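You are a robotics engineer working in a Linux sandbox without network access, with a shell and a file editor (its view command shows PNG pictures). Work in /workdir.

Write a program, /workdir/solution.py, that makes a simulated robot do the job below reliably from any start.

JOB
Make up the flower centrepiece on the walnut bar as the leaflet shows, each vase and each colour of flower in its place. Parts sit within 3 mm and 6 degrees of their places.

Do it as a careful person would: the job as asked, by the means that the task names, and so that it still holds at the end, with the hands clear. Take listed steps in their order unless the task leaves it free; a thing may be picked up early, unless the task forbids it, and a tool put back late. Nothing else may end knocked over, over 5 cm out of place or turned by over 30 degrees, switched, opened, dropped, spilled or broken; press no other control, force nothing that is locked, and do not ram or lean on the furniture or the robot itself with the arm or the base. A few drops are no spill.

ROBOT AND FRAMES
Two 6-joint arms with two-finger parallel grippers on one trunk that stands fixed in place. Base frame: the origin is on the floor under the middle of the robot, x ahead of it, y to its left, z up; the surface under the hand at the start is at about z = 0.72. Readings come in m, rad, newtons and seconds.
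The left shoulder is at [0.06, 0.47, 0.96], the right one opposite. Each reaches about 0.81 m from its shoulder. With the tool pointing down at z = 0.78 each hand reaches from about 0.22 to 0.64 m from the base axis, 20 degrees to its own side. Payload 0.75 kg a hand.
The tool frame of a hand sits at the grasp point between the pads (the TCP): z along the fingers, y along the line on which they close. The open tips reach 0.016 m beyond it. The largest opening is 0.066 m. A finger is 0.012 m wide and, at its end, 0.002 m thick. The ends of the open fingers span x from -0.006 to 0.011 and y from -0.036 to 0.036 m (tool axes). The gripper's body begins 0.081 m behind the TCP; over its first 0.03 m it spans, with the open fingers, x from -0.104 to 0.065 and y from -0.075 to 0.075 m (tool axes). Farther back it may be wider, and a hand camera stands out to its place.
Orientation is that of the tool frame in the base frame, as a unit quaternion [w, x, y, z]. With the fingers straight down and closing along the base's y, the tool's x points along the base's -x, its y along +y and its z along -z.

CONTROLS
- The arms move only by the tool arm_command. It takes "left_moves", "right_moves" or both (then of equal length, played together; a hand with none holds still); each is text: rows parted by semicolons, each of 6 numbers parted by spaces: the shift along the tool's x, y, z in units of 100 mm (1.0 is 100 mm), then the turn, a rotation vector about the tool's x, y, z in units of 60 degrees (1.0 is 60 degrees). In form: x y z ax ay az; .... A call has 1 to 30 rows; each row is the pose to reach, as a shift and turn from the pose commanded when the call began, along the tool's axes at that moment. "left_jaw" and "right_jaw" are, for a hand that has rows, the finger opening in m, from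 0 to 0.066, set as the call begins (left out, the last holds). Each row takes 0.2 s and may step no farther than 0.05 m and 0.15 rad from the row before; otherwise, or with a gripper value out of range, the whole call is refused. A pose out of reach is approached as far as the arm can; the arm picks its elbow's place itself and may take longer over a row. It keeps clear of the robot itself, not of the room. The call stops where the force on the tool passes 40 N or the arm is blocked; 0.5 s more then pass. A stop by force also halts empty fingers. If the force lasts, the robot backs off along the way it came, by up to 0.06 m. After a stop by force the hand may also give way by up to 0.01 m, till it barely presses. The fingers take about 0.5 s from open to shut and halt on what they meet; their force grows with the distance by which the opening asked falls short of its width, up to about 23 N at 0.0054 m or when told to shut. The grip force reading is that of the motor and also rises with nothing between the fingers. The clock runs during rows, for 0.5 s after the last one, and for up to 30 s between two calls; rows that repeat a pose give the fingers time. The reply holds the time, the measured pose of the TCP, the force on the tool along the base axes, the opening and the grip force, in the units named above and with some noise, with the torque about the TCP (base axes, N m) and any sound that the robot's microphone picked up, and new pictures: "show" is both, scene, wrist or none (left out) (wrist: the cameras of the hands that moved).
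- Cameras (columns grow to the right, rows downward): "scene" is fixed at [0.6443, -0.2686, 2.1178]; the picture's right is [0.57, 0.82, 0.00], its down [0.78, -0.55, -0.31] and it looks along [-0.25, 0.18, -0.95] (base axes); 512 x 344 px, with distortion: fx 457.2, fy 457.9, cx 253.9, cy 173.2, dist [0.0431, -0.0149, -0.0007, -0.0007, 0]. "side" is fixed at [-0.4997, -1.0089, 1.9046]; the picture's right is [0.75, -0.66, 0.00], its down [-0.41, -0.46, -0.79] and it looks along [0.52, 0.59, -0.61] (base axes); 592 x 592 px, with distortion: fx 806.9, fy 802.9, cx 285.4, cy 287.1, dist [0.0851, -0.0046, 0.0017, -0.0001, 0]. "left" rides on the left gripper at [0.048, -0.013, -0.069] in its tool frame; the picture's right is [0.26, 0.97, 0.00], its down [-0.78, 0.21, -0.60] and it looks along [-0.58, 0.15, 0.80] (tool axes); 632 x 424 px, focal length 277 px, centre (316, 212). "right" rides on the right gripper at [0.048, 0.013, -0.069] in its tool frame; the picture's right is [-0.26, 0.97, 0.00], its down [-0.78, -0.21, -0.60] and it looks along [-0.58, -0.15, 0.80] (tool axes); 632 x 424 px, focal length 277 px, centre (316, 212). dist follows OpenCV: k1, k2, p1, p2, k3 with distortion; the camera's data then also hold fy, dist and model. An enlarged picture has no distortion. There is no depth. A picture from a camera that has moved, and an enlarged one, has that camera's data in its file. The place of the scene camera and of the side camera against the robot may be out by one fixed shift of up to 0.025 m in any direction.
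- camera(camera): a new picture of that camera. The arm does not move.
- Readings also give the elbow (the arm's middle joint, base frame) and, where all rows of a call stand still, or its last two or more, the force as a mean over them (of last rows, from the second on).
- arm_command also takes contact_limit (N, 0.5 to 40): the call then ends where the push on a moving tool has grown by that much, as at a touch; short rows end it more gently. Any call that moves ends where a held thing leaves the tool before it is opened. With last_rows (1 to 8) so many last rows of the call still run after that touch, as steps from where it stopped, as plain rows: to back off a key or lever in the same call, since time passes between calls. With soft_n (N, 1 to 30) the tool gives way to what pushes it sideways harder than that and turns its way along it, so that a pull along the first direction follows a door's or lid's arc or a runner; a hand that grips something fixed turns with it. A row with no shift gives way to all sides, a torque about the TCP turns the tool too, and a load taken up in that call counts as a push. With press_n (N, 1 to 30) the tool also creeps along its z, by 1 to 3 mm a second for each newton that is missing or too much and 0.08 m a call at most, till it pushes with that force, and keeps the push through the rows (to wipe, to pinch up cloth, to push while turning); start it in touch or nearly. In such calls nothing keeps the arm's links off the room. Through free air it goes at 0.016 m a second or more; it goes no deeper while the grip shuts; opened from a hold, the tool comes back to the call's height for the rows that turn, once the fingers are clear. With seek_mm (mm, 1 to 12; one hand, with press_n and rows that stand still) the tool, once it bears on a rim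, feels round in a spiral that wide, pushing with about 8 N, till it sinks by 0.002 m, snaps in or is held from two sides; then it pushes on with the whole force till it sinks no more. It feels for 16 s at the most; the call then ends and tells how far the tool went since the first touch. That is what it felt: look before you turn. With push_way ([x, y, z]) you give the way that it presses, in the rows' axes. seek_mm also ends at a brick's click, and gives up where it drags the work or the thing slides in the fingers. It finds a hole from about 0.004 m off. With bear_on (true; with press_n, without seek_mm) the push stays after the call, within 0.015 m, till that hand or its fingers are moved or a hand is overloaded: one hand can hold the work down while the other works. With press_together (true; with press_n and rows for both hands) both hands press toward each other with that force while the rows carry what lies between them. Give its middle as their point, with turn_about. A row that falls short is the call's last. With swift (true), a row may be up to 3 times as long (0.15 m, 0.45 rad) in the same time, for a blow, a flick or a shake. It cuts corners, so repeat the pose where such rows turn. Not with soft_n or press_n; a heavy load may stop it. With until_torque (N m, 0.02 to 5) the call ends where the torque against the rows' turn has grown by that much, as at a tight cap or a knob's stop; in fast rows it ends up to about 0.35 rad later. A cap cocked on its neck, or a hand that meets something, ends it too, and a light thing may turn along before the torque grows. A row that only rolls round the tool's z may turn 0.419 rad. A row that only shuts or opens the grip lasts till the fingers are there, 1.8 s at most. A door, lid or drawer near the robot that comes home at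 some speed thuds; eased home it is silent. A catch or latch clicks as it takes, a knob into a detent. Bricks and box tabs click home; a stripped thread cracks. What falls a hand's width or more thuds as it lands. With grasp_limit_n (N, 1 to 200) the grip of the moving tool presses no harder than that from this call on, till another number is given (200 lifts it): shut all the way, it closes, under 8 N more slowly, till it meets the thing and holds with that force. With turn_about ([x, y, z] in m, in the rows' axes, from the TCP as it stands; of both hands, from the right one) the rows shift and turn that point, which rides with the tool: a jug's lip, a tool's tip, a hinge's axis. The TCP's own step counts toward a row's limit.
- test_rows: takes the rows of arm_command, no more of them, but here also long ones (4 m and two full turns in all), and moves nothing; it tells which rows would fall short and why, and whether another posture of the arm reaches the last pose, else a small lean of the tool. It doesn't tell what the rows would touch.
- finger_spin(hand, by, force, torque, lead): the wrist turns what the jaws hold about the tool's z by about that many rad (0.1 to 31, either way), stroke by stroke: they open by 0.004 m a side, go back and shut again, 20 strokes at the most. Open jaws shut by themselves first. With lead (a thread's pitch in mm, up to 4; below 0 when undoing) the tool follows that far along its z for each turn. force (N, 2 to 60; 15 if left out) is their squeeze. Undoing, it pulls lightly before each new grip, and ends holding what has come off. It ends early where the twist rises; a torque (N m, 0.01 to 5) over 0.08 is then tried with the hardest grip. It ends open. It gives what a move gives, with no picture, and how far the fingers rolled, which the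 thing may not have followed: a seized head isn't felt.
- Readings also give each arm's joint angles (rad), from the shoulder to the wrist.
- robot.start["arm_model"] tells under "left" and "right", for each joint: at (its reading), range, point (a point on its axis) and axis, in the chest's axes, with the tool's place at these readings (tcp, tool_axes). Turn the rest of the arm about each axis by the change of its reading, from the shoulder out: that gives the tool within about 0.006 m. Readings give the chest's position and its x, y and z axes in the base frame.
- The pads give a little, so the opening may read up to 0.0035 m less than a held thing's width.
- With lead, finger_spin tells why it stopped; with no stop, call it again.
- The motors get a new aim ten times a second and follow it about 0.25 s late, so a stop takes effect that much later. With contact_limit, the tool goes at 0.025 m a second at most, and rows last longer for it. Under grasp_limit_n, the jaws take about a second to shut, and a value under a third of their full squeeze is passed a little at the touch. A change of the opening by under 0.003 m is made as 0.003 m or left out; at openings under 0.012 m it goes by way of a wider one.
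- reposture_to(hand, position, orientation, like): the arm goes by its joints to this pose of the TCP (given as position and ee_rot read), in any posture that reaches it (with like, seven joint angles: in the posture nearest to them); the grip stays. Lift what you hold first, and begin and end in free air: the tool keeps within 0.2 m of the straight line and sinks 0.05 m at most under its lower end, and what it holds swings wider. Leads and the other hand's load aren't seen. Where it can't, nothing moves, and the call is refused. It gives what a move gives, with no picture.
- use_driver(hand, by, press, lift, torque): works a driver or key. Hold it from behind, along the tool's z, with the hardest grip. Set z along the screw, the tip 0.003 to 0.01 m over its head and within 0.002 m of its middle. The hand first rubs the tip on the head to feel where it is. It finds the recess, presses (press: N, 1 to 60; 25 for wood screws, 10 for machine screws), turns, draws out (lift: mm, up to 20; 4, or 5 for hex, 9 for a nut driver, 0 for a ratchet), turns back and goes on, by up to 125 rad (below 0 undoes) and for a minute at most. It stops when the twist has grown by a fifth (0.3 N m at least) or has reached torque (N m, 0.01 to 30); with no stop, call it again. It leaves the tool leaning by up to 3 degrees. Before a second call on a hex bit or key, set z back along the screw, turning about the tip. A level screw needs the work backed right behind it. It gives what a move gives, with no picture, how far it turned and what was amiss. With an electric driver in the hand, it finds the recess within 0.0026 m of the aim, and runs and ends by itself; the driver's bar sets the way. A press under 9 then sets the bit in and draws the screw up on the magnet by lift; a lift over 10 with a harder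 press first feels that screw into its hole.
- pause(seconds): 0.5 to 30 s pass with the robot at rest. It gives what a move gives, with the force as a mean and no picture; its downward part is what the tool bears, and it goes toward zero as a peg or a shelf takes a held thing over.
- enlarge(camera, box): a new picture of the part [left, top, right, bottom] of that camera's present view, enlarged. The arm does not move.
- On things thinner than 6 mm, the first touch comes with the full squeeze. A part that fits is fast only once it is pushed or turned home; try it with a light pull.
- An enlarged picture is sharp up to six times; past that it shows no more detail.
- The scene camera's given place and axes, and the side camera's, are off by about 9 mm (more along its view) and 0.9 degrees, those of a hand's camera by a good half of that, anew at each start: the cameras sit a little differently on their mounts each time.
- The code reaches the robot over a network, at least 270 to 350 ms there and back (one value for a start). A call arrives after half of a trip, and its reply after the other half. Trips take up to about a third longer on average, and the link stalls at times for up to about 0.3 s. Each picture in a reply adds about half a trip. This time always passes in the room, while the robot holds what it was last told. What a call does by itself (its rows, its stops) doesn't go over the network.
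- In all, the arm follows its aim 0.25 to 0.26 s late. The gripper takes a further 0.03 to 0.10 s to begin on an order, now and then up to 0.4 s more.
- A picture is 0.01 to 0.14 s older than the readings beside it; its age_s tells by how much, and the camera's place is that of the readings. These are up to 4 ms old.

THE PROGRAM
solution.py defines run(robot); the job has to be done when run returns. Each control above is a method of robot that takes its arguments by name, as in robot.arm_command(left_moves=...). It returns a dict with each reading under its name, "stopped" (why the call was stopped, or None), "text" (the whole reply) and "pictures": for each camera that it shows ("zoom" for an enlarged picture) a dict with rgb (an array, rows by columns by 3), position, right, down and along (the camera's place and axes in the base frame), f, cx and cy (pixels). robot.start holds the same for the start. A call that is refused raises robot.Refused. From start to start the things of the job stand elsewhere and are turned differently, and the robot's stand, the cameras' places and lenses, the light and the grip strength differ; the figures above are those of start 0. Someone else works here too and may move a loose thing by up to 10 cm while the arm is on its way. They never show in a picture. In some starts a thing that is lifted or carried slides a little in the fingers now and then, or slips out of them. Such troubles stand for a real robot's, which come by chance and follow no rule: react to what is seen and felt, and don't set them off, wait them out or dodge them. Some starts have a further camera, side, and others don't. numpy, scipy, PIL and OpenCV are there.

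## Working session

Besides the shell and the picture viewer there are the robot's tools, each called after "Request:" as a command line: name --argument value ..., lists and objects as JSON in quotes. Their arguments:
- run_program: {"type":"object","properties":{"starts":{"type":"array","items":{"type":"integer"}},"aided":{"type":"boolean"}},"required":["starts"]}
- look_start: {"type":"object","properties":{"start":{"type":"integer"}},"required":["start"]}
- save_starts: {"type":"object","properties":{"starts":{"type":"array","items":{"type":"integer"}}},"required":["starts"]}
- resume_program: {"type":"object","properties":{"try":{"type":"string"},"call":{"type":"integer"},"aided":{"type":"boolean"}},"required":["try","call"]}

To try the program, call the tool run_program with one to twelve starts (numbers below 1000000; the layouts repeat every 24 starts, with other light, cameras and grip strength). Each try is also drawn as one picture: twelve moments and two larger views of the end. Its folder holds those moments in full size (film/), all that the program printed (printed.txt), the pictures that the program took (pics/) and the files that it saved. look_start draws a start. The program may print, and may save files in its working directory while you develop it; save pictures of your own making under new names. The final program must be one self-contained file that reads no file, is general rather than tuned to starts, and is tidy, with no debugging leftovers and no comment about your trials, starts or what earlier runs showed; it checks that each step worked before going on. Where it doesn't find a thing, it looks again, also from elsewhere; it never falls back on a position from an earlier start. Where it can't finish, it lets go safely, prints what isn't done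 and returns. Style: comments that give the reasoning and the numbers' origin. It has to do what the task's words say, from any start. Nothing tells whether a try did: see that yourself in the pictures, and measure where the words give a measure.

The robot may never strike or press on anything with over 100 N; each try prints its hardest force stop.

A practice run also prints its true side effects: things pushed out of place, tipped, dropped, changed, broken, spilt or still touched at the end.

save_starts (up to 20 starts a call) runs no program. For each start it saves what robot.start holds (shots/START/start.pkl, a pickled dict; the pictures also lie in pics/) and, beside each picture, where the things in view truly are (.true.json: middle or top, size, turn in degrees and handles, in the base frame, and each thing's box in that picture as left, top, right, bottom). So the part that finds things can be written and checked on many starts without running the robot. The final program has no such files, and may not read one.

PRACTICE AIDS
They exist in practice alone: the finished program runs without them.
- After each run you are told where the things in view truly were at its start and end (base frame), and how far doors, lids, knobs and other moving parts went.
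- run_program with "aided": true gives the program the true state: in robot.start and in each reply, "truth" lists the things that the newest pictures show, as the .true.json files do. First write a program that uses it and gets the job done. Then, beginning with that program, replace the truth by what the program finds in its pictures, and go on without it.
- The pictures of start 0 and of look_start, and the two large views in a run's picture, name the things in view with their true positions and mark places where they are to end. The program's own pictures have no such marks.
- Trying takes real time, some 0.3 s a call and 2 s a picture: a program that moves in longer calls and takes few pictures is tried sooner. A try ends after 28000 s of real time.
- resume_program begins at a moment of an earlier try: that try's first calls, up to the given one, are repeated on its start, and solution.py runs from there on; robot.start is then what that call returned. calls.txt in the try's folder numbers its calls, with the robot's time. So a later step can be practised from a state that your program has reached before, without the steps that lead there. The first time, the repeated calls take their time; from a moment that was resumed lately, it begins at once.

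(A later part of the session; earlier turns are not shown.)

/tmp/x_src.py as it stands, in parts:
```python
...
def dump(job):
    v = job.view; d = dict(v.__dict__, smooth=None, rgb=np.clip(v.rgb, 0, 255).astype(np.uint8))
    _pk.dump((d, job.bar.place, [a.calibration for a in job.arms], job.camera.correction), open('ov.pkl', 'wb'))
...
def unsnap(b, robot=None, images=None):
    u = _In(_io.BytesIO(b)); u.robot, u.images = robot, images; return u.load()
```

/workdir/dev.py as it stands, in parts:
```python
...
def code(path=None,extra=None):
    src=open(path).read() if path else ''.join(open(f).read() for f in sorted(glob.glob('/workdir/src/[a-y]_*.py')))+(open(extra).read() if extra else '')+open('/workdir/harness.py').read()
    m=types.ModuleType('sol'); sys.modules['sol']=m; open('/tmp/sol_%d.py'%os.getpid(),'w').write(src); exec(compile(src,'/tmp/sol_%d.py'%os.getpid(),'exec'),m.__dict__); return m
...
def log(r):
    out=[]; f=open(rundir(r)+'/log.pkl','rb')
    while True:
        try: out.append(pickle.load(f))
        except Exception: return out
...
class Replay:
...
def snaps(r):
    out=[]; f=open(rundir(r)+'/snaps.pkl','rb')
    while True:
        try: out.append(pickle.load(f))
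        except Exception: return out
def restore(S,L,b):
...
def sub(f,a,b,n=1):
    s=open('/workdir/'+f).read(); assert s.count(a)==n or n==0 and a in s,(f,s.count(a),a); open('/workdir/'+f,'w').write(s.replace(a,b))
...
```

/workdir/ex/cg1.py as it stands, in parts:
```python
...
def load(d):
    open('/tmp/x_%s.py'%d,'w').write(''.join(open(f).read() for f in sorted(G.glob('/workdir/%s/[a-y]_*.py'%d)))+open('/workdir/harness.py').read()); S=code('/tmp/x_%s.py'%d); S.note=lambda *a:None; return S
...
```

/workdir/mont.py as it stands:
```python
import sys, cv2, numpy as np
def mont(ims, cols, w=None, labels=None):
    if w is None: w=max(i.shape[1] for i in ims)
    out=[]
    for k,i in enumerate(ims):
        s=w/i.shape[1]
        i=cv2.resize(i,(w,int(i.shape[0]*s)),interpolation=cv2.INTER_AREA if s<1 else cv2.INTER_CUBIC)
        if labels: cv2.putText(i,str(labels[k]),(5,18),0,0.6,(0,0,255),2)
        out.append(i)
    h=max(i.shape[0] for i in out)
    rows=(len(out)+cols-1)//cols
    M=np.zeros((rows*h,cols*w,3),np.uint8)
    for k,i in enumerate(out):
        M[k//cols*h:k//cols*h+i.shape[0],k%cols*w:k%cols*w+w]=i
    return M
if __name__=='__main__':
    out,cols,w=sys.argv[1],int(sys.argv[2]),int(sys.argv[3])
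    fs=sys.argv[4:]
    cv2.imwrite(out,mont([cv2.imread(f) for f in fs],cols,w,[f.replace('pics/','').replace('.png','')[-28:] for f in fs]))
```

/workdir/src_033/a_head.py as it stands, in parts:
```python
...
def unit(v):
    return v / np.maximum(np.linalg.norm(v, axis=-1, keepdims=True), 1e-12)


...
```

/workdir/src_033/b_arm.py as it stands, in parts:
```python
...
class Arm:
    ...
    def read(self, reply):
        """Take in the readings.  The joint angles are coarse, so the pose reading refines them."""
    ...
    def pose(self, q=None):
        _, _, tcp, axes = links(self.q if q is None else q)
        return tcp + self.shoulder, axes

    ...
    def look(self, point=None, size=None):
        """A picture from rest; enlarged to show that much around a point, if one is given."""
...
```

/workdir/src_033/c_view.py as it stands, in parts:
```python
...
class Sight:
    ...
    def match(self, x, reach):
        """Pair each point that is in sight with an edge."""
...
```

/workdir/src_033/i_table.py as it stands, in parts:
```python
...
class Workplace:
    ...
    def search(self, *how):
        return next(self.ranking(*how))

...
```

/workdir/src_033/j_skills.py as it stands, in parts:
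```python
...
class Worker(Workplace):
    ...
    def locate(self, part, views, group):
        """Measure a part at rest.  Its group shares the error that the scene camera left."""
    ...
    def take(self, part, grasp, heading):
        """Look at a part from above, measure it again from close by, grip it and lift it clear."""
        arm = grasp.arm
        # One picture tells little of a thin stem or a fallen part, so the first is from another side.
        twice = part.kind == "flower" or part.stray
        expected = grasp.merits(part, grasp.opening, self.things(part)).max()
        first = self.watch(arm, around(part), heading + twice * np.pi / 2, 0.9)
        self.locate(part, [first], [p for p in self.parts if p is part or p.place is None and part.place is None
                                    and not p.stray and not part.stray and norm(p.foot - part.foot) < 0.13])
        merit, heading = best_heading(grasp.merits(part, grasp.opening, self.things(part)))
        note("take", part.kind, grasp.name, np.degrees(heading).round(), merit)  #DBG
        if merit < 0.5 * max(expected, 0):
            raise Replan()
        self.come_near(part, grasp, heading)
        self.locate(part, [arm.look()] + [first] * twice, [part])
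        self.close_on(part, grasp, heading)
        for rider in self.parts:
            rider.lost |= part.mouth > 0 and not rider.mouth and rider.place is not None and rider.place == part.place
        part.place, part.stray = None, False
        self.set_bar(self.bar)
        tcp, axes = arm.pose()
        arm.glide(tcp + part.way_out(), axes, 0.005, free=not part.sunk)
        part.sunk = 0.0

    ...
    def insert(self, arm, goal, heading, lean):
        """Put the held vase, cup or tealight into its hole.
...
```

View /workdir/v/m.png

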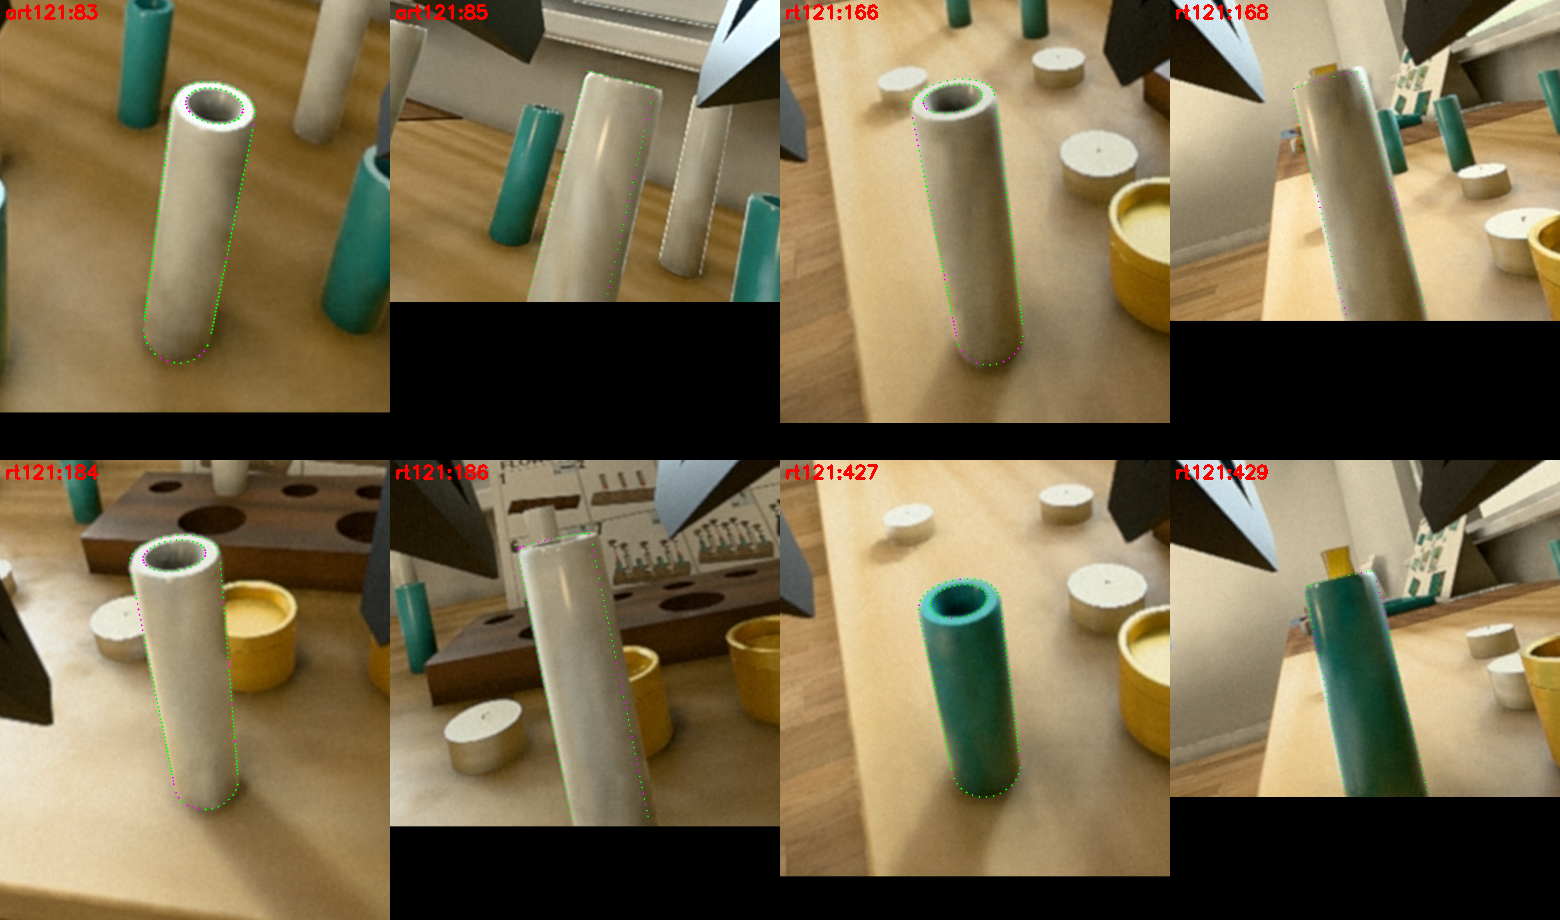

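```bash
cd /workdir && sed -n '/^class Part/,/def outline/p' src/e_parts.py; sed -n '/^class View/,/def project/p' src/c_view.py; cat > ex/lo1.py <<'EOF'
import sys; sys.path.insert(0,'/workdir')
from dev import *
import re
from scipy.spatial.transform import Rotation as R
rows=[]
def vec(s): return np.array(s.split(),float)
for d in sorted(glob.glob('/workdir/runs/03[123]_start*')):
    L=[(n,{k:v for k,v in r.items() if k.endswith('ee_rot')}) for n,_,r in log(os.path.basename(d))]
    N=open(d+'/notes.txt').read().splitlines()
    def axes(n,side):
        while side+'_ee_rot' not in L[n][1]: n-=1
        w,x,y,z=L[n][1][side+'_ee_rot']; return R.from_quat([x,y,z,w]).as_matrix()
    for i,l in enumerate(N):
        m=re.match(r"\[(\d+) .*take (tall|short|cup|tealight) \('(\w+)', ([\d.]+), (-?\d+)\) ([-\d.]+)",l)
        if not m: continue
        kind,side,h,pitch,head=m[2],m[3],float(m[4]),int(m[5]),np.radians(float(m[6]))
        loc=shut=meas=None; prev=None
        for k in N[i+1:i+30]:
            n=int(k[1:].split()[0]) if k[0]=='[' else 0
            if 'locate [' in k and loc is None: loc=vec(re.search(r'locate \[(.*?)\]',k)[1]); doubt=float(prev.split()[-1])
            elif ' shut ' in k: shut=(n,float(k.split()[-1]))
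            elif 'SETBACK' in k: break
            elif shut and 'measure '+kind in k:
                x=vec(re.search(r'\]\] \[(.*?)\]',k)[1]); meas=(n,x,float(k.split()[-2])); break
            prev=k
        if loc is None or not shut: continue
        way=np.array([np.cos(head),np.sin(head),0]); A0=axes(shut[0],side); dl=np.nan; sh=0
        if meas:
            A1=axes(meas[0],side); x=meas[1]; sh=meas[2]
            dl=(x[:3]+np.r_[x[3:5],0]*h)@A1@(way@A0)
        rows.append((os.path.basename(d),kind,pitch,loc@way,doubt,shut[1],dl,sh,shut[0]))
pickle.dump(rows,open('/tmp/lo1.pkl','wb'))
EOF
time python3 ex/lo1.py
```

```text
class Part:
    """A vase, cup, tealight or flower: a cylinder from its foot along its axis."""

    def __init__(self, kind, foot, axis=UP, colour=None):
        self.kind, self.colour, self.name = kind, colour, object()
        self.foot, self.axis = np.array(foot, float), np.array(axis, float)
        self.radius, self.height, self.mouth, self.chamfer = SHAPES[kind]
        self.sunk = 0.0  # how much of its lower end is out of sight in a hole
        self.place = None  # the socket that it stands in or over, once it is put there
        self.seated = False  # whether it was seen to sit there as it should
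        self.lost = False  # whether it has turned out not to be where it is noted
        self.stray = False  # whether it has fallen, so that only the hands can measure it

    @property
    def top(self):
        return self.foot + self.height * self.axis

    @property
    def middle(self):
        return self.foot + self.height / 2 * self.axis

    def way_out(self):
        """The shift that takes it out of its hole, or off what it lies on."""
        return (self.sunk + 0.013) * (self.axis if self.sunk else UP)

    def at(self, foot, axis):
        other = copy.copy(self)
        other.foot, other.axis = foot, axis
        return other

    def flipped(self):
        return self.at(self.top, -self.axis)

    def tipped(self, angles, height):
        """Tipped by two small angles about the point at that height of its axis."""
        axis = unit(self.axis + frame_about(self.axis)[:, :2] @ angles)
        return self.at(self.foot + (self.axis - axis) * height, axis)

    def moved(self, x):
        """Shifted by x[:3], and tipped about its middle by x[3:5]."""
        return self.at(self.foot + x[:3], self.axis).tipped(x[3:5], self.height / 2)

    def distance(self, points):
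        d = cylinder_distance(points, self.foot, self.axis, self.radius, 0, self.height)
        if self.kind == "flower":
            d = np.minimum(d, cylinder_distance(points, self.foot, self.axis, HEAD_RADIUS,
                                                self.height - HEAD_HEIGHT, self.height))
        return d

    def outline(self, eye):
class View:
    """A picture with its camera.  For a hand's camera, arm and joints tell where it was."""

    firmness = firm([0.0007] * 3 + [0.002] * 3)  # how well its pose is known after the calibration

    def __init__(self, picture, arm=None):
        self.rgb = np.asarray(picture["rgb"])
        self.eye = np.array(picture["position"], float)
        u, _, vt = np.linalg.svd(np.array([picture["right"], picture["down"], picture["along"]]).T)
        self.axes = u @ vt
        self.focal = np.array([picture["f"], picture.get("fy", picture["f"])], float)
        self.centre = np.array([picture["cx"], picture["cy"]]) - 0.5  # pixel centres are whole
        self.lens = picture.get("dist")
        self.smooth = cv2.GaussianBlur(self.rgb.astype(np.float32), (0, 0), 0.7)
        self.arm = arm
        if arm:
            self.joints, self.width = arm.joints.copy(), arm.width
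            _, _, tcp, axes = links(self.joints)
            self.on_tool = axes.T @ (self.eye - tcp - arm.mount), axes.T @ self.axes
            self.eye, self.axes = self.placed(arm.calibration)

    def placed(self, calibration):
        _, _, tcp, axes = links(self.joints + calibration[:6])
        eye = self.arm.mount + calibration[6:9] + tcp + axes @ (self.on_tool[0] + calibration[9:12])
        return eye, axes @ from_rotvec(calibration[12:]) @ self.on_tool[1]

    def at(self, eye, axes):
        other = copy.copy(self)
        other.eye, other.axes = eye, axes
        return other

    def by_green(self):
        """The same view in greys, the darker the greener: a stem shows even on walnut, grain does not."""
        other = copy.copy(self)
        excess = np.log(self.smooth + 12) @ np.array([-1, 2, -1], np.float32)
        other.smooth = np.dstack([160 * np.exp(-0.25 * np.clip(excess, -0.1, 0.8))] * 3)
        return other

    def nudged(self, x):
        return self.at(self.eye + x[:3], from_rotvec(x[3:6]) @ self.axes)

    def project(self, points):
real	0m12.145s
user	0m8.164s
sys	0m3.460s
```

```bash
cd /workdir && sed -i "s/np.r_\[x\[3:5\],0\]\*h)/np.r_[x[3:5],0]*(h-{'tall':.0515,'short':.037,'cup':.017,'tealight':.008}[kind]))/" ex/lo1.py && python3 ex/lo1.py && python3 - <<'EOF'
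import pickle,numpy as np
R=pickle.load(open('/tmp/lo1.pkl','rb'))
for kind in('tall','short','cup','tealight'):
    for lo,hi in((0,20),(25,42),(43,50),(51,60),(61,90)):
        r=[x for x in R if x[1]==kind and lo<=x[2]<=hi]
        if not r: continue
        s=np.array([x[3] for x in r]); g=[x for x in r if x[7]>.78]
        e2=-np.array([x[6] for x in g]); e1=e2-np.array([x[3] for x in g])
        f=lambda v:'%5.1f+-%.1f [%5.1f %5.1f]'%(v.mean(),v.std(),v.min(),v.max()) if len(v) else '-'
        print(kind,lo,hi,len(r),'doubt %.3f'%np.median([x[4] for x in r]),'shift',f(s),'| ok',len(g),'err first',f(e1),'err close',f(e2),'width min %.4f'%min(x[5] for x in r))
print([ (x[0][-3:],x[1],x[2],round(x[3],1),x[5],round(x[6],1),x[7]) for x in R if abs(x[3])>3.5])
EOF
```

```text
tall 0 20 38 doubt 0.004 shift  -0.5+-0.8 [ -3.0   0.6] | ok 37 err first   0.7+-1.3 [ -2.1   2.4] err close   0.2+-1.0 [ -1.7   2.5] width min 0.0240
tall 25 42 32 doubt 0.007 shift  -0.2+-1.5 [ -2.1   3.7] | ok 31 err first   1.0+-1.4 [ -2.1   3.9] err close   0.8+-1.3 [ -1.5   4.4] width min 0.0241
tall 43 50 32 doubt 0.009 shift  -0.3+-2.0 [ -3.1   4.7] | ok 27 err first   1.4+-1.6 [ -4.2   4.5] err close   0.7+-1.2 [ -1.3   3.2] width min 0.0223
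tall 51 60 10 doubt 0.019 shift   3.5+-5.1 [ -0.6  14.5] | ok 8 err first  -0.0+-1.9 [ -3.3   2.6] err close   1.0+-1.2 [ -1.5   2.6] width min 0.0203
tall 61 90 19 doubt 0.021 shift   1.3+-5.0 [ -4.6  15.7] | ok 10 err first   0.6+-2.0 [ -2.2   3.5] err close   0.2+-2.2 [ -3.8   3.0] width min 0.0203
short 0 20 58 doubt 0.005 shift  -0.7+-1.0 [ -3.1   2.3] | ok 49 err first   1.4+-1.2 [ -2.2   4.1] err close   0.7+-0.8 [ -0.9   2.8] width min 0.0241
short 25 42 40 doubt 0.005 shift   0.1+-0.7 [ -1.0   3.0] | ok 31 err first   1.7+-1.2 [ -1.2   4.0] err close   1.7+-0.9 [ -0.7   3.5] width min 0.0239
short 43 50 14 doubt 0.009 shift   1.0+-1.1 [ -0.5   3.1] | ok 6 err first   1.1+-0.7 [ -0.3   2.0] err close   1.8+-0.5 [  1.3   2.7] width min 0.0238
short 51 60 8 doubt 0.021 shift   2.4+-1.3 [ -0.8   3.8] | ok 2 err first  -0.0+-0.8 [ -0.9   0.8] err close   2.5+-0.7 [  1.8   3.2] width min 0.0236
short 61 90 73 doubt 0.021 shift   3.8+-2.1 [ -2.3  11.0] | ok 13 err first  -0.8+-2.0 [ -5.7   1.8] err close   2.3+-1.4 [ -0.5   5.1] width min 0.0222
cup 0 20 34 doubt 0.006 shift  -0.3+-0.4 [ -1.4   0.5] | ok 23 err first  -0.2+-1.1 [ -2.4   2.1] err close  -0.5+-1.0 [ -2.6   1.5] width min 0.0448
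cup 25 42 59 doubt 0.006 shift  -0.3+-0.7 [ -3.3   1.0] | ok 21 err first  -0.1+-1.0 [ -2.2   1.4] err close  -0.3+-0.9 [ -2.5   1.5] width min 0.0000
cup 43 50 2 doubt 0.005 shift  -0.5+-0.2 [ -0.6  -0.3] | ok 2 err first  -1.7+-0.8 [ -2.5  -0.9] err close  -2.2+-0.7 [ -2.9  -1.5] width min 0.0452
cup 51 60 1 doubt 0.004 shift  -0.5+-0.0 [ -0.5  -0.5] | ok 1 err first  -0.1+-0.0 [ -0.1  -0.1] err close  -0.6+-0.0 [ -0.6  -0.6] width min 0.0453
tealight 0 20 27 doubt 0.013 shift   0.2+-0.5 [ -1.4   1.2] | ok 26 err first  -0.4+-1.0 [ -2.4   2.4] err close  -0.2+-0.9 [ -2.2   2.4] width min 0.0000
tealight 25 42 77 doubt 0.010 shift   0.8+-0.6 [ -0.3   2.8] | ok 72 err first  -0.1+-1.1 [ -2.7   3.2] err close   0.7+-1.2 [ -2.9   3.6] width min 0.0000
tealight 43 50 10 doubt 0.008 shift   1.2+-0.8 [  0.2   2.5] | ok 8 err first  -0.4+-1.3 [ -2.8   1.1] err close   0.7+-1.8 [ -2.2   2.8] width min 0.0363
[('t88', 'tall', 45, np.float64(4.0), 0.0242, np.float64(0.1), 0.83), ('t88', 'tall', 30, np.float64(3.7), 0.0242, np.float64(-3.0), 0.87), ('t88', 'short', 62, np.float64(7.0), 0.0247, np.float64(-1.3), 0.81), ('t89', 'short', 68, np.float64(6.1), 0.0241, np.float64(-3.5), 0.51), ('t89', 'short', 62, np.float64(3.6), 0.0246, np.float64(0.9), 0.45), ('t90', 'short', 68, np.float64(4.1), 0.0239, np.float64(-3.9), 0.54), ('t90', 'short', 62, np.float64(4.6), 0.0247, np.float64(-5.1), 0.85), ('t91', 'short', 62, np.float64(4.7), 0.0241, np.float64(0.1), 0.35), ('t91', 'short', 62, np.float64(5.3), 0.0244, np.float64(-3.8), 0.9), ('t93', 'short', 62, np.float64(4.3), 0.0241, np.float64(-0.8), 0.39), ('t94', 'short', 62, np.float64(3.9), 0.0241, np.float64(-1.4), 0.37), ('t94', 'short', 62, np.float64(4.0), 0.0241, np.float64(2.7), 0.35), ('t95', 'short', 62, np.float64(4.9), 0.0244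, np.float64(-0.8), 0.76), ('t95', 'short', 62, np.float64(5.1), 0.024, np.float64(-1.8), 0.44), ('t96', 'short', 68, np.float64(7.8), 0.0239, np.float64(-0.5), 0.33), ('t96', 'short', 65, np.float64(3.9), 0.0231, np.float64(-0.3), 0.42), ('t97', 'tall', 65, np.float64(10.6), 0.0205, nan, 0), ('t97', 'tall', 55, np.float64(4.4), 0.0243, np.float64(-1.1), 0.88), ('t97', 'tall', 55, np.float64(11.9), 0.0214, nan, 0), ('t97', 'tall', 65, np.float64(-4.6), 0.0243, np.float64(1.4), 0.89), ('t97', 'short', 65, np.float64(4.0), 0.024, np.float64(0.8), 0.47), ('t97', 'short', 68, np.float64(4.0), 0.0243, np.float64(-2.1), 0.33), ('t97', 'short', 56, np.float64(3.7), 0.024, np.float64(0.2), 0.42), ('101', 'short', 62, np.float64(4.3), 0.0251, np.float64(-3.4), 0.86), ('105', 'short', 62, np.float64(7.7), 0.0242, np.float64(-1.0), 0.52), ('105', 'short', 68, np.float64(3.6), 0.0242, np.float64(-2.8), 0.43), ('106', 'short', 62, np.float64(4.1), 0.0244, np.float64(-2.4), 0.34), ('107', 'tall', 65, np.float64(-4.0), 0.0252, np.float64(2.5), 0.78), ('107', 'short', 62, np.float64(4.2), 0.0246, np.float64(-0.8), 0.48), ('t98', 'short', 68, np.float64(8.5), 0.0239, np.float64(-4.0), 0.47), ('t99', 'short', 62, np.float64(11.0), 0.0239, np.float64(-1.3), 0.35), ('108', 'short', 62, np.float64(3.5), 0.0249, np.float64(-0.8), 0.39), ('109', 'tall', 65, np.float64(5.0), 0.0237, np.float64(-0.6), 0.78), ('109', 'short', 65, np.float64(6.4), 0.0239, np.float64(-0.7), 0.64), ('109', 'short', 62, np.float64(4.0), 0.0239, np.float64(-1.0), 0.52), ('110', 'short', 65, np.float64(5.4), 0.0226, np.float64(-2.6), 0.44), ('110', 'short', 65, np.float64(5.7), 0.0226, np.float64(-1.3), 0.49), ('111', 'short', 65, np.float64(5.5), 0.0222, np.float64(-3.4), 0.64), ('112', 'short', 62, np.float64(6.3), 0.0247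, np.float64(-2.2), 0.88), ('112', 'short', 65, np.float64(3.7), 0.0228, np.float64(-1.5), 0.49), ('113', 'short', 68, np.float64(5.6), 0.025, np.float64(-2.7), 0.73), ('113', 'short', 62, np.float64(7.1), 0.0238, np.float64(-3.0), 0.46), ('114', 'short', 68, np.float64(4.3), 0.024, np.float64(-2.0), 0.55), ('114', 'short', 62, np.float64(3.8), 0.0244, np.float64(-2.0), 0.45), ('118', 'tall', 75, np.float64(-3.6), 0.0247, np.float64(0.7), 0.36), ('121', 'tall', 65, np.float64(15.7), 0.0203, nan, 0), ('121', 'tall', 65, np.float64(5.6), 0.0215, nan, 0), ('121', 'tall', 55, np.float64(14.5), 0.0203, nan, 0), ('121', 'tall', 45, np.float64(4.7), 0.0228, np.float64(-1.2), 0.38), ('121', 'short', 68, np.float64(4.0), 0.0238, np.float64(-3.4), 0.47), ('121', 'short', 68, np.float64(3.7), 0.0241, np.float64(-2.5), 0.45), ('121', 'short', 68, np.float64(3.8), 0.0236, np.float64(1.2), 0.51), ('121', 'short', 68, np.float64(4.5), 0.0228, np.float64(-1.2), 0.39), ('127', 'short', 55, np.float64(3.8), 0.0236, np.float64(-1.2), 0.52), ('127', 'short', 68, np.float64(6.4), 0.0239, np.float64(-0.7), 0.5), ('127', 'short', 68, np.float64(5.1), 0.0229, np.float64(0.6), 0.38)]
```

```bash
cd /workdir && cat > ex/lo2.py <<'EOF'
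import sys; sys.path.insert(0,'/workdir')
from dev import *
import re
S=code(); R=pickle.load(open('/tmp/lo1.pkl','rb')); sys.modules['__main__'].Refused=Replay.Refused
out=[]
for run in sorted({r[0] for r in R}):
    SN=snaps(run)
    for r in R:
        if r[0]!=run or r[1] not in('tall','short') or r[2]<43 or not np.isfinite(r[6]): continue
        after=[s for s in SN if s[0]>r[8] and s[1] in('measure','advance')][:14]
        n1=next(s[0] for s in after if s[1]=='measure')
        def grip(s):
            job=S.unsnap(s[2])[0]; arm=next((a for a in job.arms if a.held),None)
            if arm is None: return None
            g=arm.grasp; across=np.cross([0,1,0],g.axis); across*=np.sign(across[2])
            return 1000*(g.foot-g.pads)@across, np.degrees(np.arctan2(g.axis[0],-g.axis[2]))
        a=grip(next(s for s in after if s[0]==n1)); b=next((s for s in after if s[0]>n1),None); b=b and grip(b)
        if b: out.append((run[-3:],r[1],r[2],r[3],r[4],r[5],a[0],b[0],b[1]-a[1]))
pickle.dump(out,open('/tmp/lo2.pkl','wb'))
EOF
time python3 ex/lo2.py; python3 - <<'EOF'
import pickle,numpy as np
R=pickle.load(open('/tmp/lo2.pkl','rb'))
f=lambda v:'%5.1f+-%.1f [%5.1f %5.1f]'%(v.mean(),v.std(),v.min(),v.max())
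for kind in('tall','short'):
  for flat in(0,1):
    r=np.array([x[2:] for x in R if x[1]==kind and (x[4]>.015)==flat and abs(x[8])<4])
    e2=r[:,4]-r[:,5]; e1=e2-r[:,1]
    print(kind,flat,len(r),'shift',f(r[:,1]),'first',f(e1),'close',f(e2),'corr %.2f'%np.corrcoef(e1,e2)[0,1],*['clip%d %s'%(c,f(e1+np.clip(r[:,1],-c,c))) for c in(2,3)],'half',f(e1+r[:,1]/2), 'turn',f(np.array([x[8] for x in R if x[1]==kind and (x[4]>.015)==flat])))
EOF
```

```text
tall 0 22 shift   0.1+-1.8 [ -2.6   4.0] first   1.2+-1.6 [ -4.3   4.4] close   1.4+-1.7 [ -1.3   7.0] corr 0.45 clip2   1.2+-1.7 [ -2.3   6.4] clip3   1.3+-1.8 [ -1.3   7.0] half   1.3+-1.4 [ -2.2   5.7] turn   0.6+-0.8 [ -0.9   2.7]
tall 1 24 shift   0.4+-2.5 [ -4.0   5.0] first   0.4+-2.0 [ -4.4   3.5] close   0.8+-2.2 [ -3.7   6.1] corr 0.31 clip2   0.6+-1.8 [ -2.7   4.0] clip3   0.7+-2.0 [ -3.7   5.0] half   0.6+-1.7 [ -2.2   3.8] turn  -0.1+-1.1 [ -1.8   2.9]
short 0 8 shift   0.8+-1.1 [ -0.5   2.9] first  -0.3+-7.7 [-20.5   4.5] close   0.5+-7.0 [-17.6   5.1] corr 0.99 clip2   0.4+-7.3 [-18.5   4.9] clip3   0.5+-7.0 [-17.6   5.1] half   0.1+-7.4 [-19.1   4.6] turn  -0.1+-0.9 [ -1.1   1.9]
short 1 77 shift   3.7+-2.0 [ -1.8  11.0] first   0.3+-2.3 [ -6.8   6.1] close   4.0+-2.1 [ -0.4   8.8] corr 0.57 clip2   2.1+-2.3 [ -4.8   8.1] clip3   2.9+-2.2 [ -3.8   8.1] half   2.1+-1.9 [ -3.6   7.1] turn  -0.7+-1.6 [ -4.7   3.7]
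real	0m1.395s
user	0m1.073s
sys	0m0.336s
```

```bash
cd /workdir && cat > ex/lo3.py <<'EOF'
import sys; sys.path.insert(0,'/workdir')
from dev import *
import re,io,contextlib
S=code(); R=pickle.load(open('/tmp/lo1.pkl','rb')); sys.modules['__main__'].Refused=Replay.Refused
T={(x[0],round(x[3],3)):x for x in pickle.load(open('/tmp/lo2.pkl','rb'))}
out=[]; runs=sorted({r[0] for r in R})[int(sys.argv[1])::2]
for run in runs:
    SN=snaps(run); L=log(run)
    for r in R:
        if r[0]!=run or r[2]<43: continue
        a,b=[s for s in SN if s[0]<r[8] and s[1]=='measure'][-2:]
        first=restore(S,L,a[2])[2]; job,seen,views,_,_=restore(S,L,b[2])
        part=next(p for p in job.parts if p.name is seen.name)
        if part.stray or len(views)>1: continue
        first[0].arm=views[0].arm
        p0=part.foot.copy(); a0=part.axis.copy(); way=S.unit(views[0].arm.pose()[1][:,2]*[1,1,0]); h=part.height*.85; res=[]
        for vs in(views,views+first):
            part.foot,part.axis=p0.copy(),a0.copy(); f=io.StringIO()
            try:
                with contextlib.redirect_stdout(f): job.locate(part,vs,[part])
                d=1000*(part.foot+h*part.axis-p0-h*a0); res+=[d@way,d@np.cross(S.UP,way),d[2],float(f.getvalue().split()[-1])]
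            except S.Setback: res+=[np.nan]*4
        t=T.get((run[-3:],round(r[3],3)))
        out.append((run[-3:],r[1],r[2],r[8],*res,(t[6]-t[7]) if t and abs(t[8])<4 else np.nan))
pickle.dump(out,open('/tmp/lo3_%s.pkl'%sys.argv[1],'wb'))
EOF
(python3 ex/lo3.py 0 & python3 ex/lo3.py 1; wait) 2>&1 | tail; python3 - <<'EOF'
import pickle,numpy as np
R=pickle.load(open('/tmp/lo3_0.pkl','rb'))+pickle.load(open('/tmp/lo3_1.pkl','rb'))
f=lambda v:'%5.1f+-%.1f [%5.1f %5.1f]'%(np.nanmean(v),np.nanstd(v),np.nanmin(v),np.nanmax(v))
for kind in('tall','short','cup','tealight'):
  for flat in(0,1):
    r=np.array([x[4:] for x in R if x[1]==kind and (x[2]>50)==flat])
    if not len(r): continue
    print(kind,flat,len(r),'\n  close: shift',f(r[:,0]),'err',f(r[:,8]),'share',f(100*r[:,3]),'\n  both: shift',f(r[:,4]),'err',f(r[:,8]+r[:,4]-r[:,0]),'lateral diff',f(r[:,5]-r[:,1]),'z diff',f(r[:,6]-r[:,2]),'share',f(100*r[:,7]),'fails',np.isnan(r[:,7]).sum())
EOF
```

```text
tall 0 32 
  close: shift   0.2+-1.5 [ -2.6   3.5] err   1.4+-1.9 [ -1.3   7.0] share  91.5+-4.6 [ 77.8  97.8] 
  both: shift   0.0+-1.0 [ -2.2   3.2] err   1.2+-1.5 [ -1.0   5.9] lateral diff  -0.0+-0.2 [ -0.5   0.5] z diff  -0.1+-0.2 [ -0.8   0.5] share  90.3+-5.4 [ 70.6  97.5] fails 0
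tall 1 29 
  close: shift   1.6+-5.2 [ -5.6  16.3] err   0.7+-2.0 [ -3.7   5.2] share  89.2+-6.9 [ 69.9  98.7] 
  both: shift  -0.4+-0.7 [ -1.5   1.0] err   0.6+-1.4 [ -2.7   2.7] lateral diff  -0.3+-0.9 [ -3.8   2.3] z diff  -0.1+-0.2 [ -0.9   0.5] share  90.8+-4.1 [ 81.6  96.6] fails 0
short 0 14 
  close: shift   1.0+-1.0 [ -0.2   3.4] err   0.5+-7.0 [-17.6   5.1] share  92.4+-2.8 [ 87.9  96.6] 
  both: shift   0.6+-0.6 [ -0.2   2.0] err   0.2+-7.2 [-18.5   4.8] lateral diff  -0.5+-0.4 [ -1.1   0.2] z diff  -0.3+-0.1 [ -0.5  -0.1] share  91.8+-2.5 [ 87.8  96.0] fails 0
short 1 81 
  close: shift   3.2+-2.1 [ -2.0   9.9] err   4.0+-2.1 [ -0.4   8.8] share  92.1+-6.8 [ 70.7 100.0] 
  both: shift   0.7+-0.7 [ -0.6   3.1] err   1.4+-1.9 [ -5.3   5.4] lateral diff  -0.1+-0.4 [ -1.2   0.9] z diff  -0.5+-0.3 [ -1.2   0.4] share  89.1+-5.8 [ 65.9  97.7] fails 0
cup 0 2 
  close: shift  -0.7+-0.1 [ -0.8  -0.6] err   nan+-nan [  nan   nan] share  85.5+-3.7 [ 81.8  89.2] 
  both: shift  -0.4+-0.1 [ -0.4  -0.3] err   nan+-nan [  nan   nan] lateral diff  -0.0+-0.0 [ -0.1   0.0] z diff   0.0+-0.0 [ -0.0   0.0] share  79.5+-4.8 [ 74.7  84.4] fails 0
tealight 0 10 
  close: shift   1.1+-0.9 [  0.0   2.5] err   nan+-nan [  nan   nan] share  96.9+-2.6 [ 91.0 100.0] 
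  both: shift   0.4+-0.4 [ -0.2   1.0] err   nan+-nan [  nan   nan] lateral diff  -0.1+-0.1 [ -0.2   0.2] z diff   0.2+-0.1 [  0.0   0.3] share  91.5+-4.3 [ 81.9  96.1] fails 0<stdin>:3: RuntimeWarning: Mean of empty slice
numpy/lib/_nanfunctions_impl.py:2015: RuntimeWarning: Degrees of freedom <= 0 for slice.
  var = nanvar(a, axis=axis, dtype=dtype, out=out, ddof=ddof,
<stdin>:3: RuntimeWarning: All-NaN slice encountered
```

```bash
cd /workdir && python3 - <<'EOF'
import sys; sys.path.insert(0,'/workdir')
from dev import sub
sub('src/j_skills.py','''        self.locate(part, [arm.look()] + [first] * twice, [part])
''','''        # A flat hand does not see the foot, and the width alone puts a vase up to 0.015 too far.
        self.locate(part, [arm.look()] + [first] * (twice or grasp.pitch > 50), [part])
''')
import pickle,numpy as np
R=pickle.load(open('/tmp/lo3_0.pkl','rb'))+pickle.load(open('/tmp/lo3_1.pkl','rb'))
print(sorted((round(x[12]+x[8]-x[4],1),x[0],x[3]) for x in R if x[1]=='short' and x[2]>50 and np.isfinite(x[12]))[:8])
EOF
for s in 109 110 112 113 114 118; do grep -B7 "did not close\|not where it was" runs/033_start$s/notes.txt | grep -v "way \|watch " | cut -c1-140; done | head -80
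```

```text
[(np.float64(-5.3), '109', 301), (np.float64(-2.6), '107', 380), (np.float64(-2.4), 't88', 315), (np.float64(-2.4), 't95', 306), (np.float64(-1.7), 't98', 343), (np.float64(-1.5), '113', 283), (np.float64(-1.0), '110', 332), (np.float64(-1.0), '112', 306)]
[682 1724s] measure tealight [[69, 77]] [ 0.5 -1.   0.7  0.3 -0.5] 0.90 0.002
[682 1724s] locate [0.5 0.  0.7] 0.8961
[682 1724s] take tealight ('right', 0.0166, 30) 132.0000 0.7963
[684 1728s] measure tealight [[66, 77]] [-0.3 -0.9 -0.   8.3 -8.6] 0.86 0.010
[684 1728s] locate [-0.4  1.1 -0. ] 0.8571
[687 1734s] shut [-1.3 -0.5 -0.5] 0.0000
[689 1739s] SETBACK the fingers did not close on the tealight 
[748 1869s] measure tealight [[72, 78]] [-0.2  0.3  0.4 -0.2 -0.2] 0.92 0.002
[748 1869s] locate [-0.2  0.3  0.4] 0.9231
[748 1869s] take tealight ('right', 0.0142, 0) 44.0000 0.9052
[750 1874s] measure tealight [[72, 73]] [ -0.1  -0.3   1.  -17.2  -5.9] 0.99 0.016
[750 1874s] locate [ 0.  -0.3  1. ] 0.9863
[754 1882s] shut [-0.4  0.5  0.3] 0.0000
[756 1886s] SETBACK the fingers did not close on the tealight 
[546 1304s] measure cup [[121, 146]] [ 0.2 -0.5 -0.  -0.1  0.5] 0.83 0.002
[546 1304s] locate [ 0.2 -0.5 -0. ] 0.8288
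[546 1304s] take cup ('right', 0.028, 30) 136.0000 1.0235
[548 1310s] measure cup [[133, 148]] [-0.2 -0.8 -0.2 -9.4 15.4] 0.90 0.005
[548 1310s] locate [-0.  -0.1 -0.2] 0.8986
[552 1317s] shut [0.3 0.  1.8] 0.0000
[554 1321s] SETBACK the fingers did not close on the cup 
[457 1119s] find_bar 1038 1160 [ 0.  -0.1  1.1]
[460 1119s] survey False 20 {'red': 3, 'white': 2, 'yellow': 2, 'tealight': 3, 'cup': 3}
[460 1119s] === plan cup None 7 free 0.8376 direct 0.8376 relay 0.0000
[463 1134s] measure cup [[77, 146]] [ 0.7  0.7  0.   0.  -0.2] 0.53 0.002
[463 1134s] SETBACK the cup is not where it was 
[603 1494s] find_bar 1119 1300 [-0.8  0.8  2.2]
[606 1494s] survey False 20 {'red': 3, 'white': 2, 'yellow': 2, 'tealight': 3, 'cup': 1}
[606 1494s] === plan cup None 9 free 0.8908 direct 0.8228 relay 0.0000
[609 1510s] measure cup [[7, 148]] [-0.1  0.9 -0.   0.1  0. ] 0.05 0.002
[609 1510s] SETBACK the cup is not where it was 
[652 1539s] find_bar 993 1128 [-0.4  0.2  3.1]
[662 1539s] survey False 20 {'white': 2, 'red': 3, 'yellow': 2, 'cup': 3, 'tealight': 3}
[662 1539s] === plan cup None 7 free 0.5342 direct 0.5342 relay 0.0000
[664 1558s] measure cup [[75, 146]] [-0.2 -0.3 -0.3 -0.1 -0.1] 0.51 0.002
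[664 1558s] SETBACK the cup is not where it was 
```

```bash
cd /workdir && Z=0.14 python3 ex/ms2.py 033_start113:463 033_start118:664 033_start114:609; awk -F'[][ ]' '$2>=463 && $2<=490' runs/033_start113/notes.txt | grep -v "way \|watch " | cut -c1-140 | head -12; awk -F'[][ ]' '$2>=664 && $2<=690' runs/033_start118/notes.txt | grep -v "way \|watch " | cut -c1-140 | head -12; cat src/e_parts.py | sed -n '/def outline/,$p'
```

```text
[0 0s] measure cup [[77, 146]] [ 0.7  0.7  0.   0.  -0.2] 0.53 0.002
[0 0s] measure cup [[75, 146]] [-0.2 -0.3 -0.3 -0.1 -0.1] 0.51 0.002
[0 0s] measure cup [[7, 148]] [-0.1  0.9 -0.   0.1  0. ] 0.05 0.002
[463 1134s] measure cup [[77, 146]] [ 0.7  0.7  0.   0.  -0.2] 0.53 0.002
[463 1134s] SETBACK the cup is not where it was 
[466 1143s] find_bar 1040 1160 [ 0.  -0.1  1.3]
[469 1143s] survey False 20 {'red': 3, 'white': 2, 'yellow': 2, 'tealight': 3, 'cup': 3}
[469 1143s] === plan cup None 7 free 0.8036 direct 0.8036 relay 0.0000
[472 1158s] measure cup [[125, 150]] [ 1.   1.8 -0.  -0.   0.2] 0.83 0.002
[472 1158s] locate [ 0.  -0.2 -0. ] 0.8333
[472 1158s] take cup ('left', 0.028, 40) -104.0000 0.9702
[474 1164s] measure cup [[125, 148]] [  1.1   2.    0.2  -3.3 -13.9] 0.84 0.006
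[474 1164s] locate [0.2 0.3 0.2] 0.8446
[483 1176s] shut [-0.8  1.4 -0.7] 0.0449
[484 1178s] === plan cup None 7 held 0.8036 direct 0.8120 relay 0.0000
[664 1558s] measure cup [[75, 146]] [-0.2 -0.3 -0.3 -0.1 -0.1] 0.51 0.002
[664 1558s] SETBACK the cup is not where it was 
[666 1565s] find_bar 994 1128 [-0.4  0.2  3. ]
[676 1565s] survey False 20 {'white': 2, 'red': 3, 'yellow': 2, 'cup': 3, 'tealight': 3}
[676 1565s] === plan cup None 7 free 0.5282 direct 0.5282 relay 0.0000
[678 1584s] measure cup [[107, 148]] [ 1.2 -0.2 -0.1  0.3 -0.1] 0.72 0.002
[678 1584s] locate [-0.8  1.8 -0.1] 0.7230
[678 1584s] take cup ('left', 0.028, 48) -28.0000 0.8816
[680 1590s] measure cup [[121, 148]] [ -0.5   0.3   0.  -21.8  -9.2] 0.82 0.005
[680 1590s] locate [-0.1  0.5  0. ] 0.8176
[683 1596s] shut [-2.1 -0.5  0.9] 0.0452
[684 1598s] === plan cup None 7 held 0.5282 direct 0.5251 relay 0.0000
    def outline(self, eye):
        """Its two flanks as seen from the eye, and its ends."""
        flower = self.kind == "flower"
        offset = eye - self.foot
        rise = offset @ self.axis
        toward = unit(offset - rise * self.axis)
        side, away = np.cross(self.axis, toward), max(offset @ toward, 1e-4)
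        cos = min(self.radius / away, 1.0)  # of the angle at which the eye's rays graze it
        heights = np.arange(0.003, self.height - (0.019 if flower else 0.002), 0.002)
        shown = (heights > self.sunk + 0.002) & (cos < 0.7)
        if flower:
            depth = self.height - HEAD_HEIGHT - heights  # under the head, whose rim hides what is behind it
            shown &= depth * (away - HEAD_RADIUS) > (rise - self.height + HEAD_HEIGHT) * HEAD_RADIUS
        pieces = []
        for sign in (1, -1):
            out = cos * toward + sign * np.sqrt(1 - cos ** 2) * side
            flank = self.foot + self.radius * out + heights[:, None] * self.axis
            pieces.append((flank, self.axis, out, int(flower), shown))
        return Outline(pieces + (self.flower_ends if flower else self.rims)(toward, side, away, rise))

    def flower_ends(self, toward, side, away, rise):
        """The calyx; then the stem's round end, and the heart, a ball flattened to 0.68.  The eye is
        that far away from the axis and that high over the foot."""
        pieces, above = [], (rise - self.height) / away
        heights = np.linspace(0.0028, 0.0072, 7)[:, None]
        cos = np.clip(CALYX_FLARE * (rise - CALYX_APEX) / away, -1, 1)
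        shown = (PETALS - CALYX_APEX - heights[:, 0]) * (away - HEAD_RADIUS) > (rise - PETALS) * HEAD_RADIUS
        for sign in (1, -1):
            out = cos * toward + sign * np.sqrt(1 - cos ** 2) * side
            along = self.axis + CALYX_FLARE * out
            flank = self.foot + CALYX_APEX * self.axis + heights * along
            pieces.append((flank, along, out, 1, shown & (abs(cos) < 0.6)))
        balls = (self.radius, self.radius, 1.0, 12), (HEART_HEIGHT, HEART_RADIUS, 0.68, 44)
        for height, radius, flat, count in balls:
            squash = np.eye(3) + (flat - 1) * np.outer(self.axis, self.axis)
            up = unit(np.cross(np.linalg.solve(squash, away * toward + (rise - height) * self.axis), side))
            out = ring(count) @ np.array([side, up, 0 * up])
            along = ring(count) @ np.array([up, -side, 0 * up]) @ squash
            if flat == 1:
                shown = (out @ up < 0) & (self.sunk == 0)
            else:  # from low down the petals cover its lower half
                shown = (above > 0.6) | (above > 0.15) & (out @ up > 0.3)
            pieces.append((self.foot + height * self.axis + radius * out @ squash, along, out, int(flat == 1), shown))
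        return pieces

    def rims(self, toward, side, away, rise):
        """The circles round the foot, the top and the mouth of a vase, cup or tealight."""
        cos, above = min(self.radius / away, 1.0), (rise - self.height) / away
        out = ring(int(self.radius / 0.0004)) @ np.array([toward, side, self.axis])
        along, near = np.cross(self.axis, out), out @ toward > cos + 0.15
        vase = self.kind in ("tall", "short")  # whose top does not stand out against its near side
        pieces = [(self.foot + self.radius * out + self.chamfer * self.axis, along, out,
                   0, (near | (rise < 0)) & (self.sunk == 0)),
                  (self.top + (self.radius - 0.0002) * out - 0.0002 * self.axis, along, out,
                   0, ~near | (above > 0.2 and not vase) if above > 0 else near)]
        if vase:
            pieces.append((self.top + self.mouth * out, along, out, 0, above > 0.3))
        elif self.kind == "cup":  # its rounded rim ends inside 0.9 mm down, and it has a seam 8.4 mm down
            pieces.append((self.top + self.mouth * out - 0.0009 * self.axis, along, out,
                           0, (out @ toward < -0.4) & (above > 0.15)))
            pieces.append((self.top + self.radius * out - 0.0084 * self.axis, along, out, 0, out @ toward > cos + 0.35))
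        return pieces


class Box:
    """The block, the leaflet, or anything else that is only to be kept clear of."""

    def __init__(self, middle, axes, half):
        self.middle, self.axes, self.half = np.array(middle), axes, np.array(half)

    def distance(self, points):
        return box_distance(points, self.middle, self.axes, self.half)

    def corners(self):
        return self.middle + grid([-1, 1], [-1, 1], [-1, 1]) * self.half @ self.axes.T


# The gripper behind its fingers, in tool axes (middle, half size), measured in the other hand's
# pictures: the fingers' rail, the camera, the bracket on the other side, and the wrist.
HAND_BOXES = [([0.0025, 0, -0.087], [0.0225, 0.075, 0.019]), ([0.050, 0, -0.083], [0.015, 0.027, 0.020]),
              ([-0.06, 0, -0.112], [0.06, 0.025, 0.026]), ([0, 0, -0.17], [0.035, 0.04, 0.065])]
FINGER_TIP, FINGER_MIDDLE = 0.016, 0.0035  # where the fingers end along z, and where they lie along x


def finger_section(back):
    """Half the width and the thickness of a finger, that far back from its tip."""
    return np.minimum(0.005 + 0.42 * back, 0.031), np.minimum(0.002 + 0.39 * back, 0.026)


class Hand:
    """A gripper as something that stands in the way."""

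    def __init__(self, tcp, axes, width, margin=0.0, boxes=HAND_BOXES):
        self.tcp, self.axes, self.width, self.margin, self.boxes = tcp, axes, width, margin, boxes

    def distance(self, points):
        """To the two wedges that are its fingers, and to the boxes of its body."""
        p = (points - self.tcp) @ self.axes
        back, y = FINGER_TIP - p[..., 2], abs(p[..., 1]) - self.width / 2
        half, thick = finger_section(back)
        x = abs(p[..., 0] - FINGER_MIDDLE)
        d = np.max([-back, back - 0.084, -y, 0.93 * (y - thick), 0.93 * (x - half)], 0)
        for middle, size in self.boxes:
            d = np.minimum(d, box_distance(p, middle, np.eye(3), size) - self.margin)
        return d


def hand_points(width):
    """Points over the gripper's surface in tool axes, closest together near the finger tips."""
    points = []
    for back in (0, 0.004, 0.008, 0.013, 0.019, 0.026, 0.034, 0.043, 0.053, 0.063, 0.073, 0.083):
        half, thick = finger_section(back)
        section = grid(FINGER_MIDDLE + np.linspace(-half, half, 3 if back < 0.02 else 5),
                       [width / 2, width / 2 + thick], [FINGER_TIP - back])
        points += [section, section * [1, -1, 1]]
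    for middle, size in HAND_BOXES:
        cells = grid(*[np.linspace(-1, 1, int(2 * s / 0.02) + 2) for s in size])
        points.append(middle + cells[abs(cells).max(1) == 1] * size)
    return np.vstack(points)


def nearest(solids, points):
    return np.min([solid.distance(points) for solid in solids], 0)


def shadow(eye, solids, margin=0.002):
    """A test for points that the solids hide from the eye."""
    def hidden(points):
        ray, middle = eye - points, points.mean(0)
        steps = np.minimum(np.arange(0.002, 0.45, 0.004), norm(ray)[:, None] - 0.02)
        probes = points[:, None] + unit(ray)[:, None] * steps[..., None]
        line, spread = np.linspace(middle, eye, 40), norm(points - middle).max() + 0.012
        near = [solid for solid in solids if solid.distance(line).min() < spread]
        return nearest(near, probes).min(1) < margin if near else np.zeros(len(points), bool)
    return hidden


def finger_mask(view, margin):
    """The pixels of a hand's picture that its own fingers cover."""
    mask = np.zeros(view.rgb.shape[:2], np.uint8)
    tcp, axes = view.arm.pose(view.joints + view.arm.calibration[:6])
    for sign in (1, -1):
        points = hand_points(view.width)[:200]
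        points = tcp + points[(points[:, 1] * sign > 0) & (points[:, 2] > -0.06)] @ axes.T
        pixels = view.project(points[(points - view.eye) @ view.axes[:, 2] > 0.004])
        hull = cv2.convexHull(np.clip(pixels, -5000, 5000).astype(np.int32))
        cv2.fillConvexPoly(mask, hull, 1)
        cv2.polylines(mask, [hull], True, 1, 2 * margin)
    return mask > 0
```

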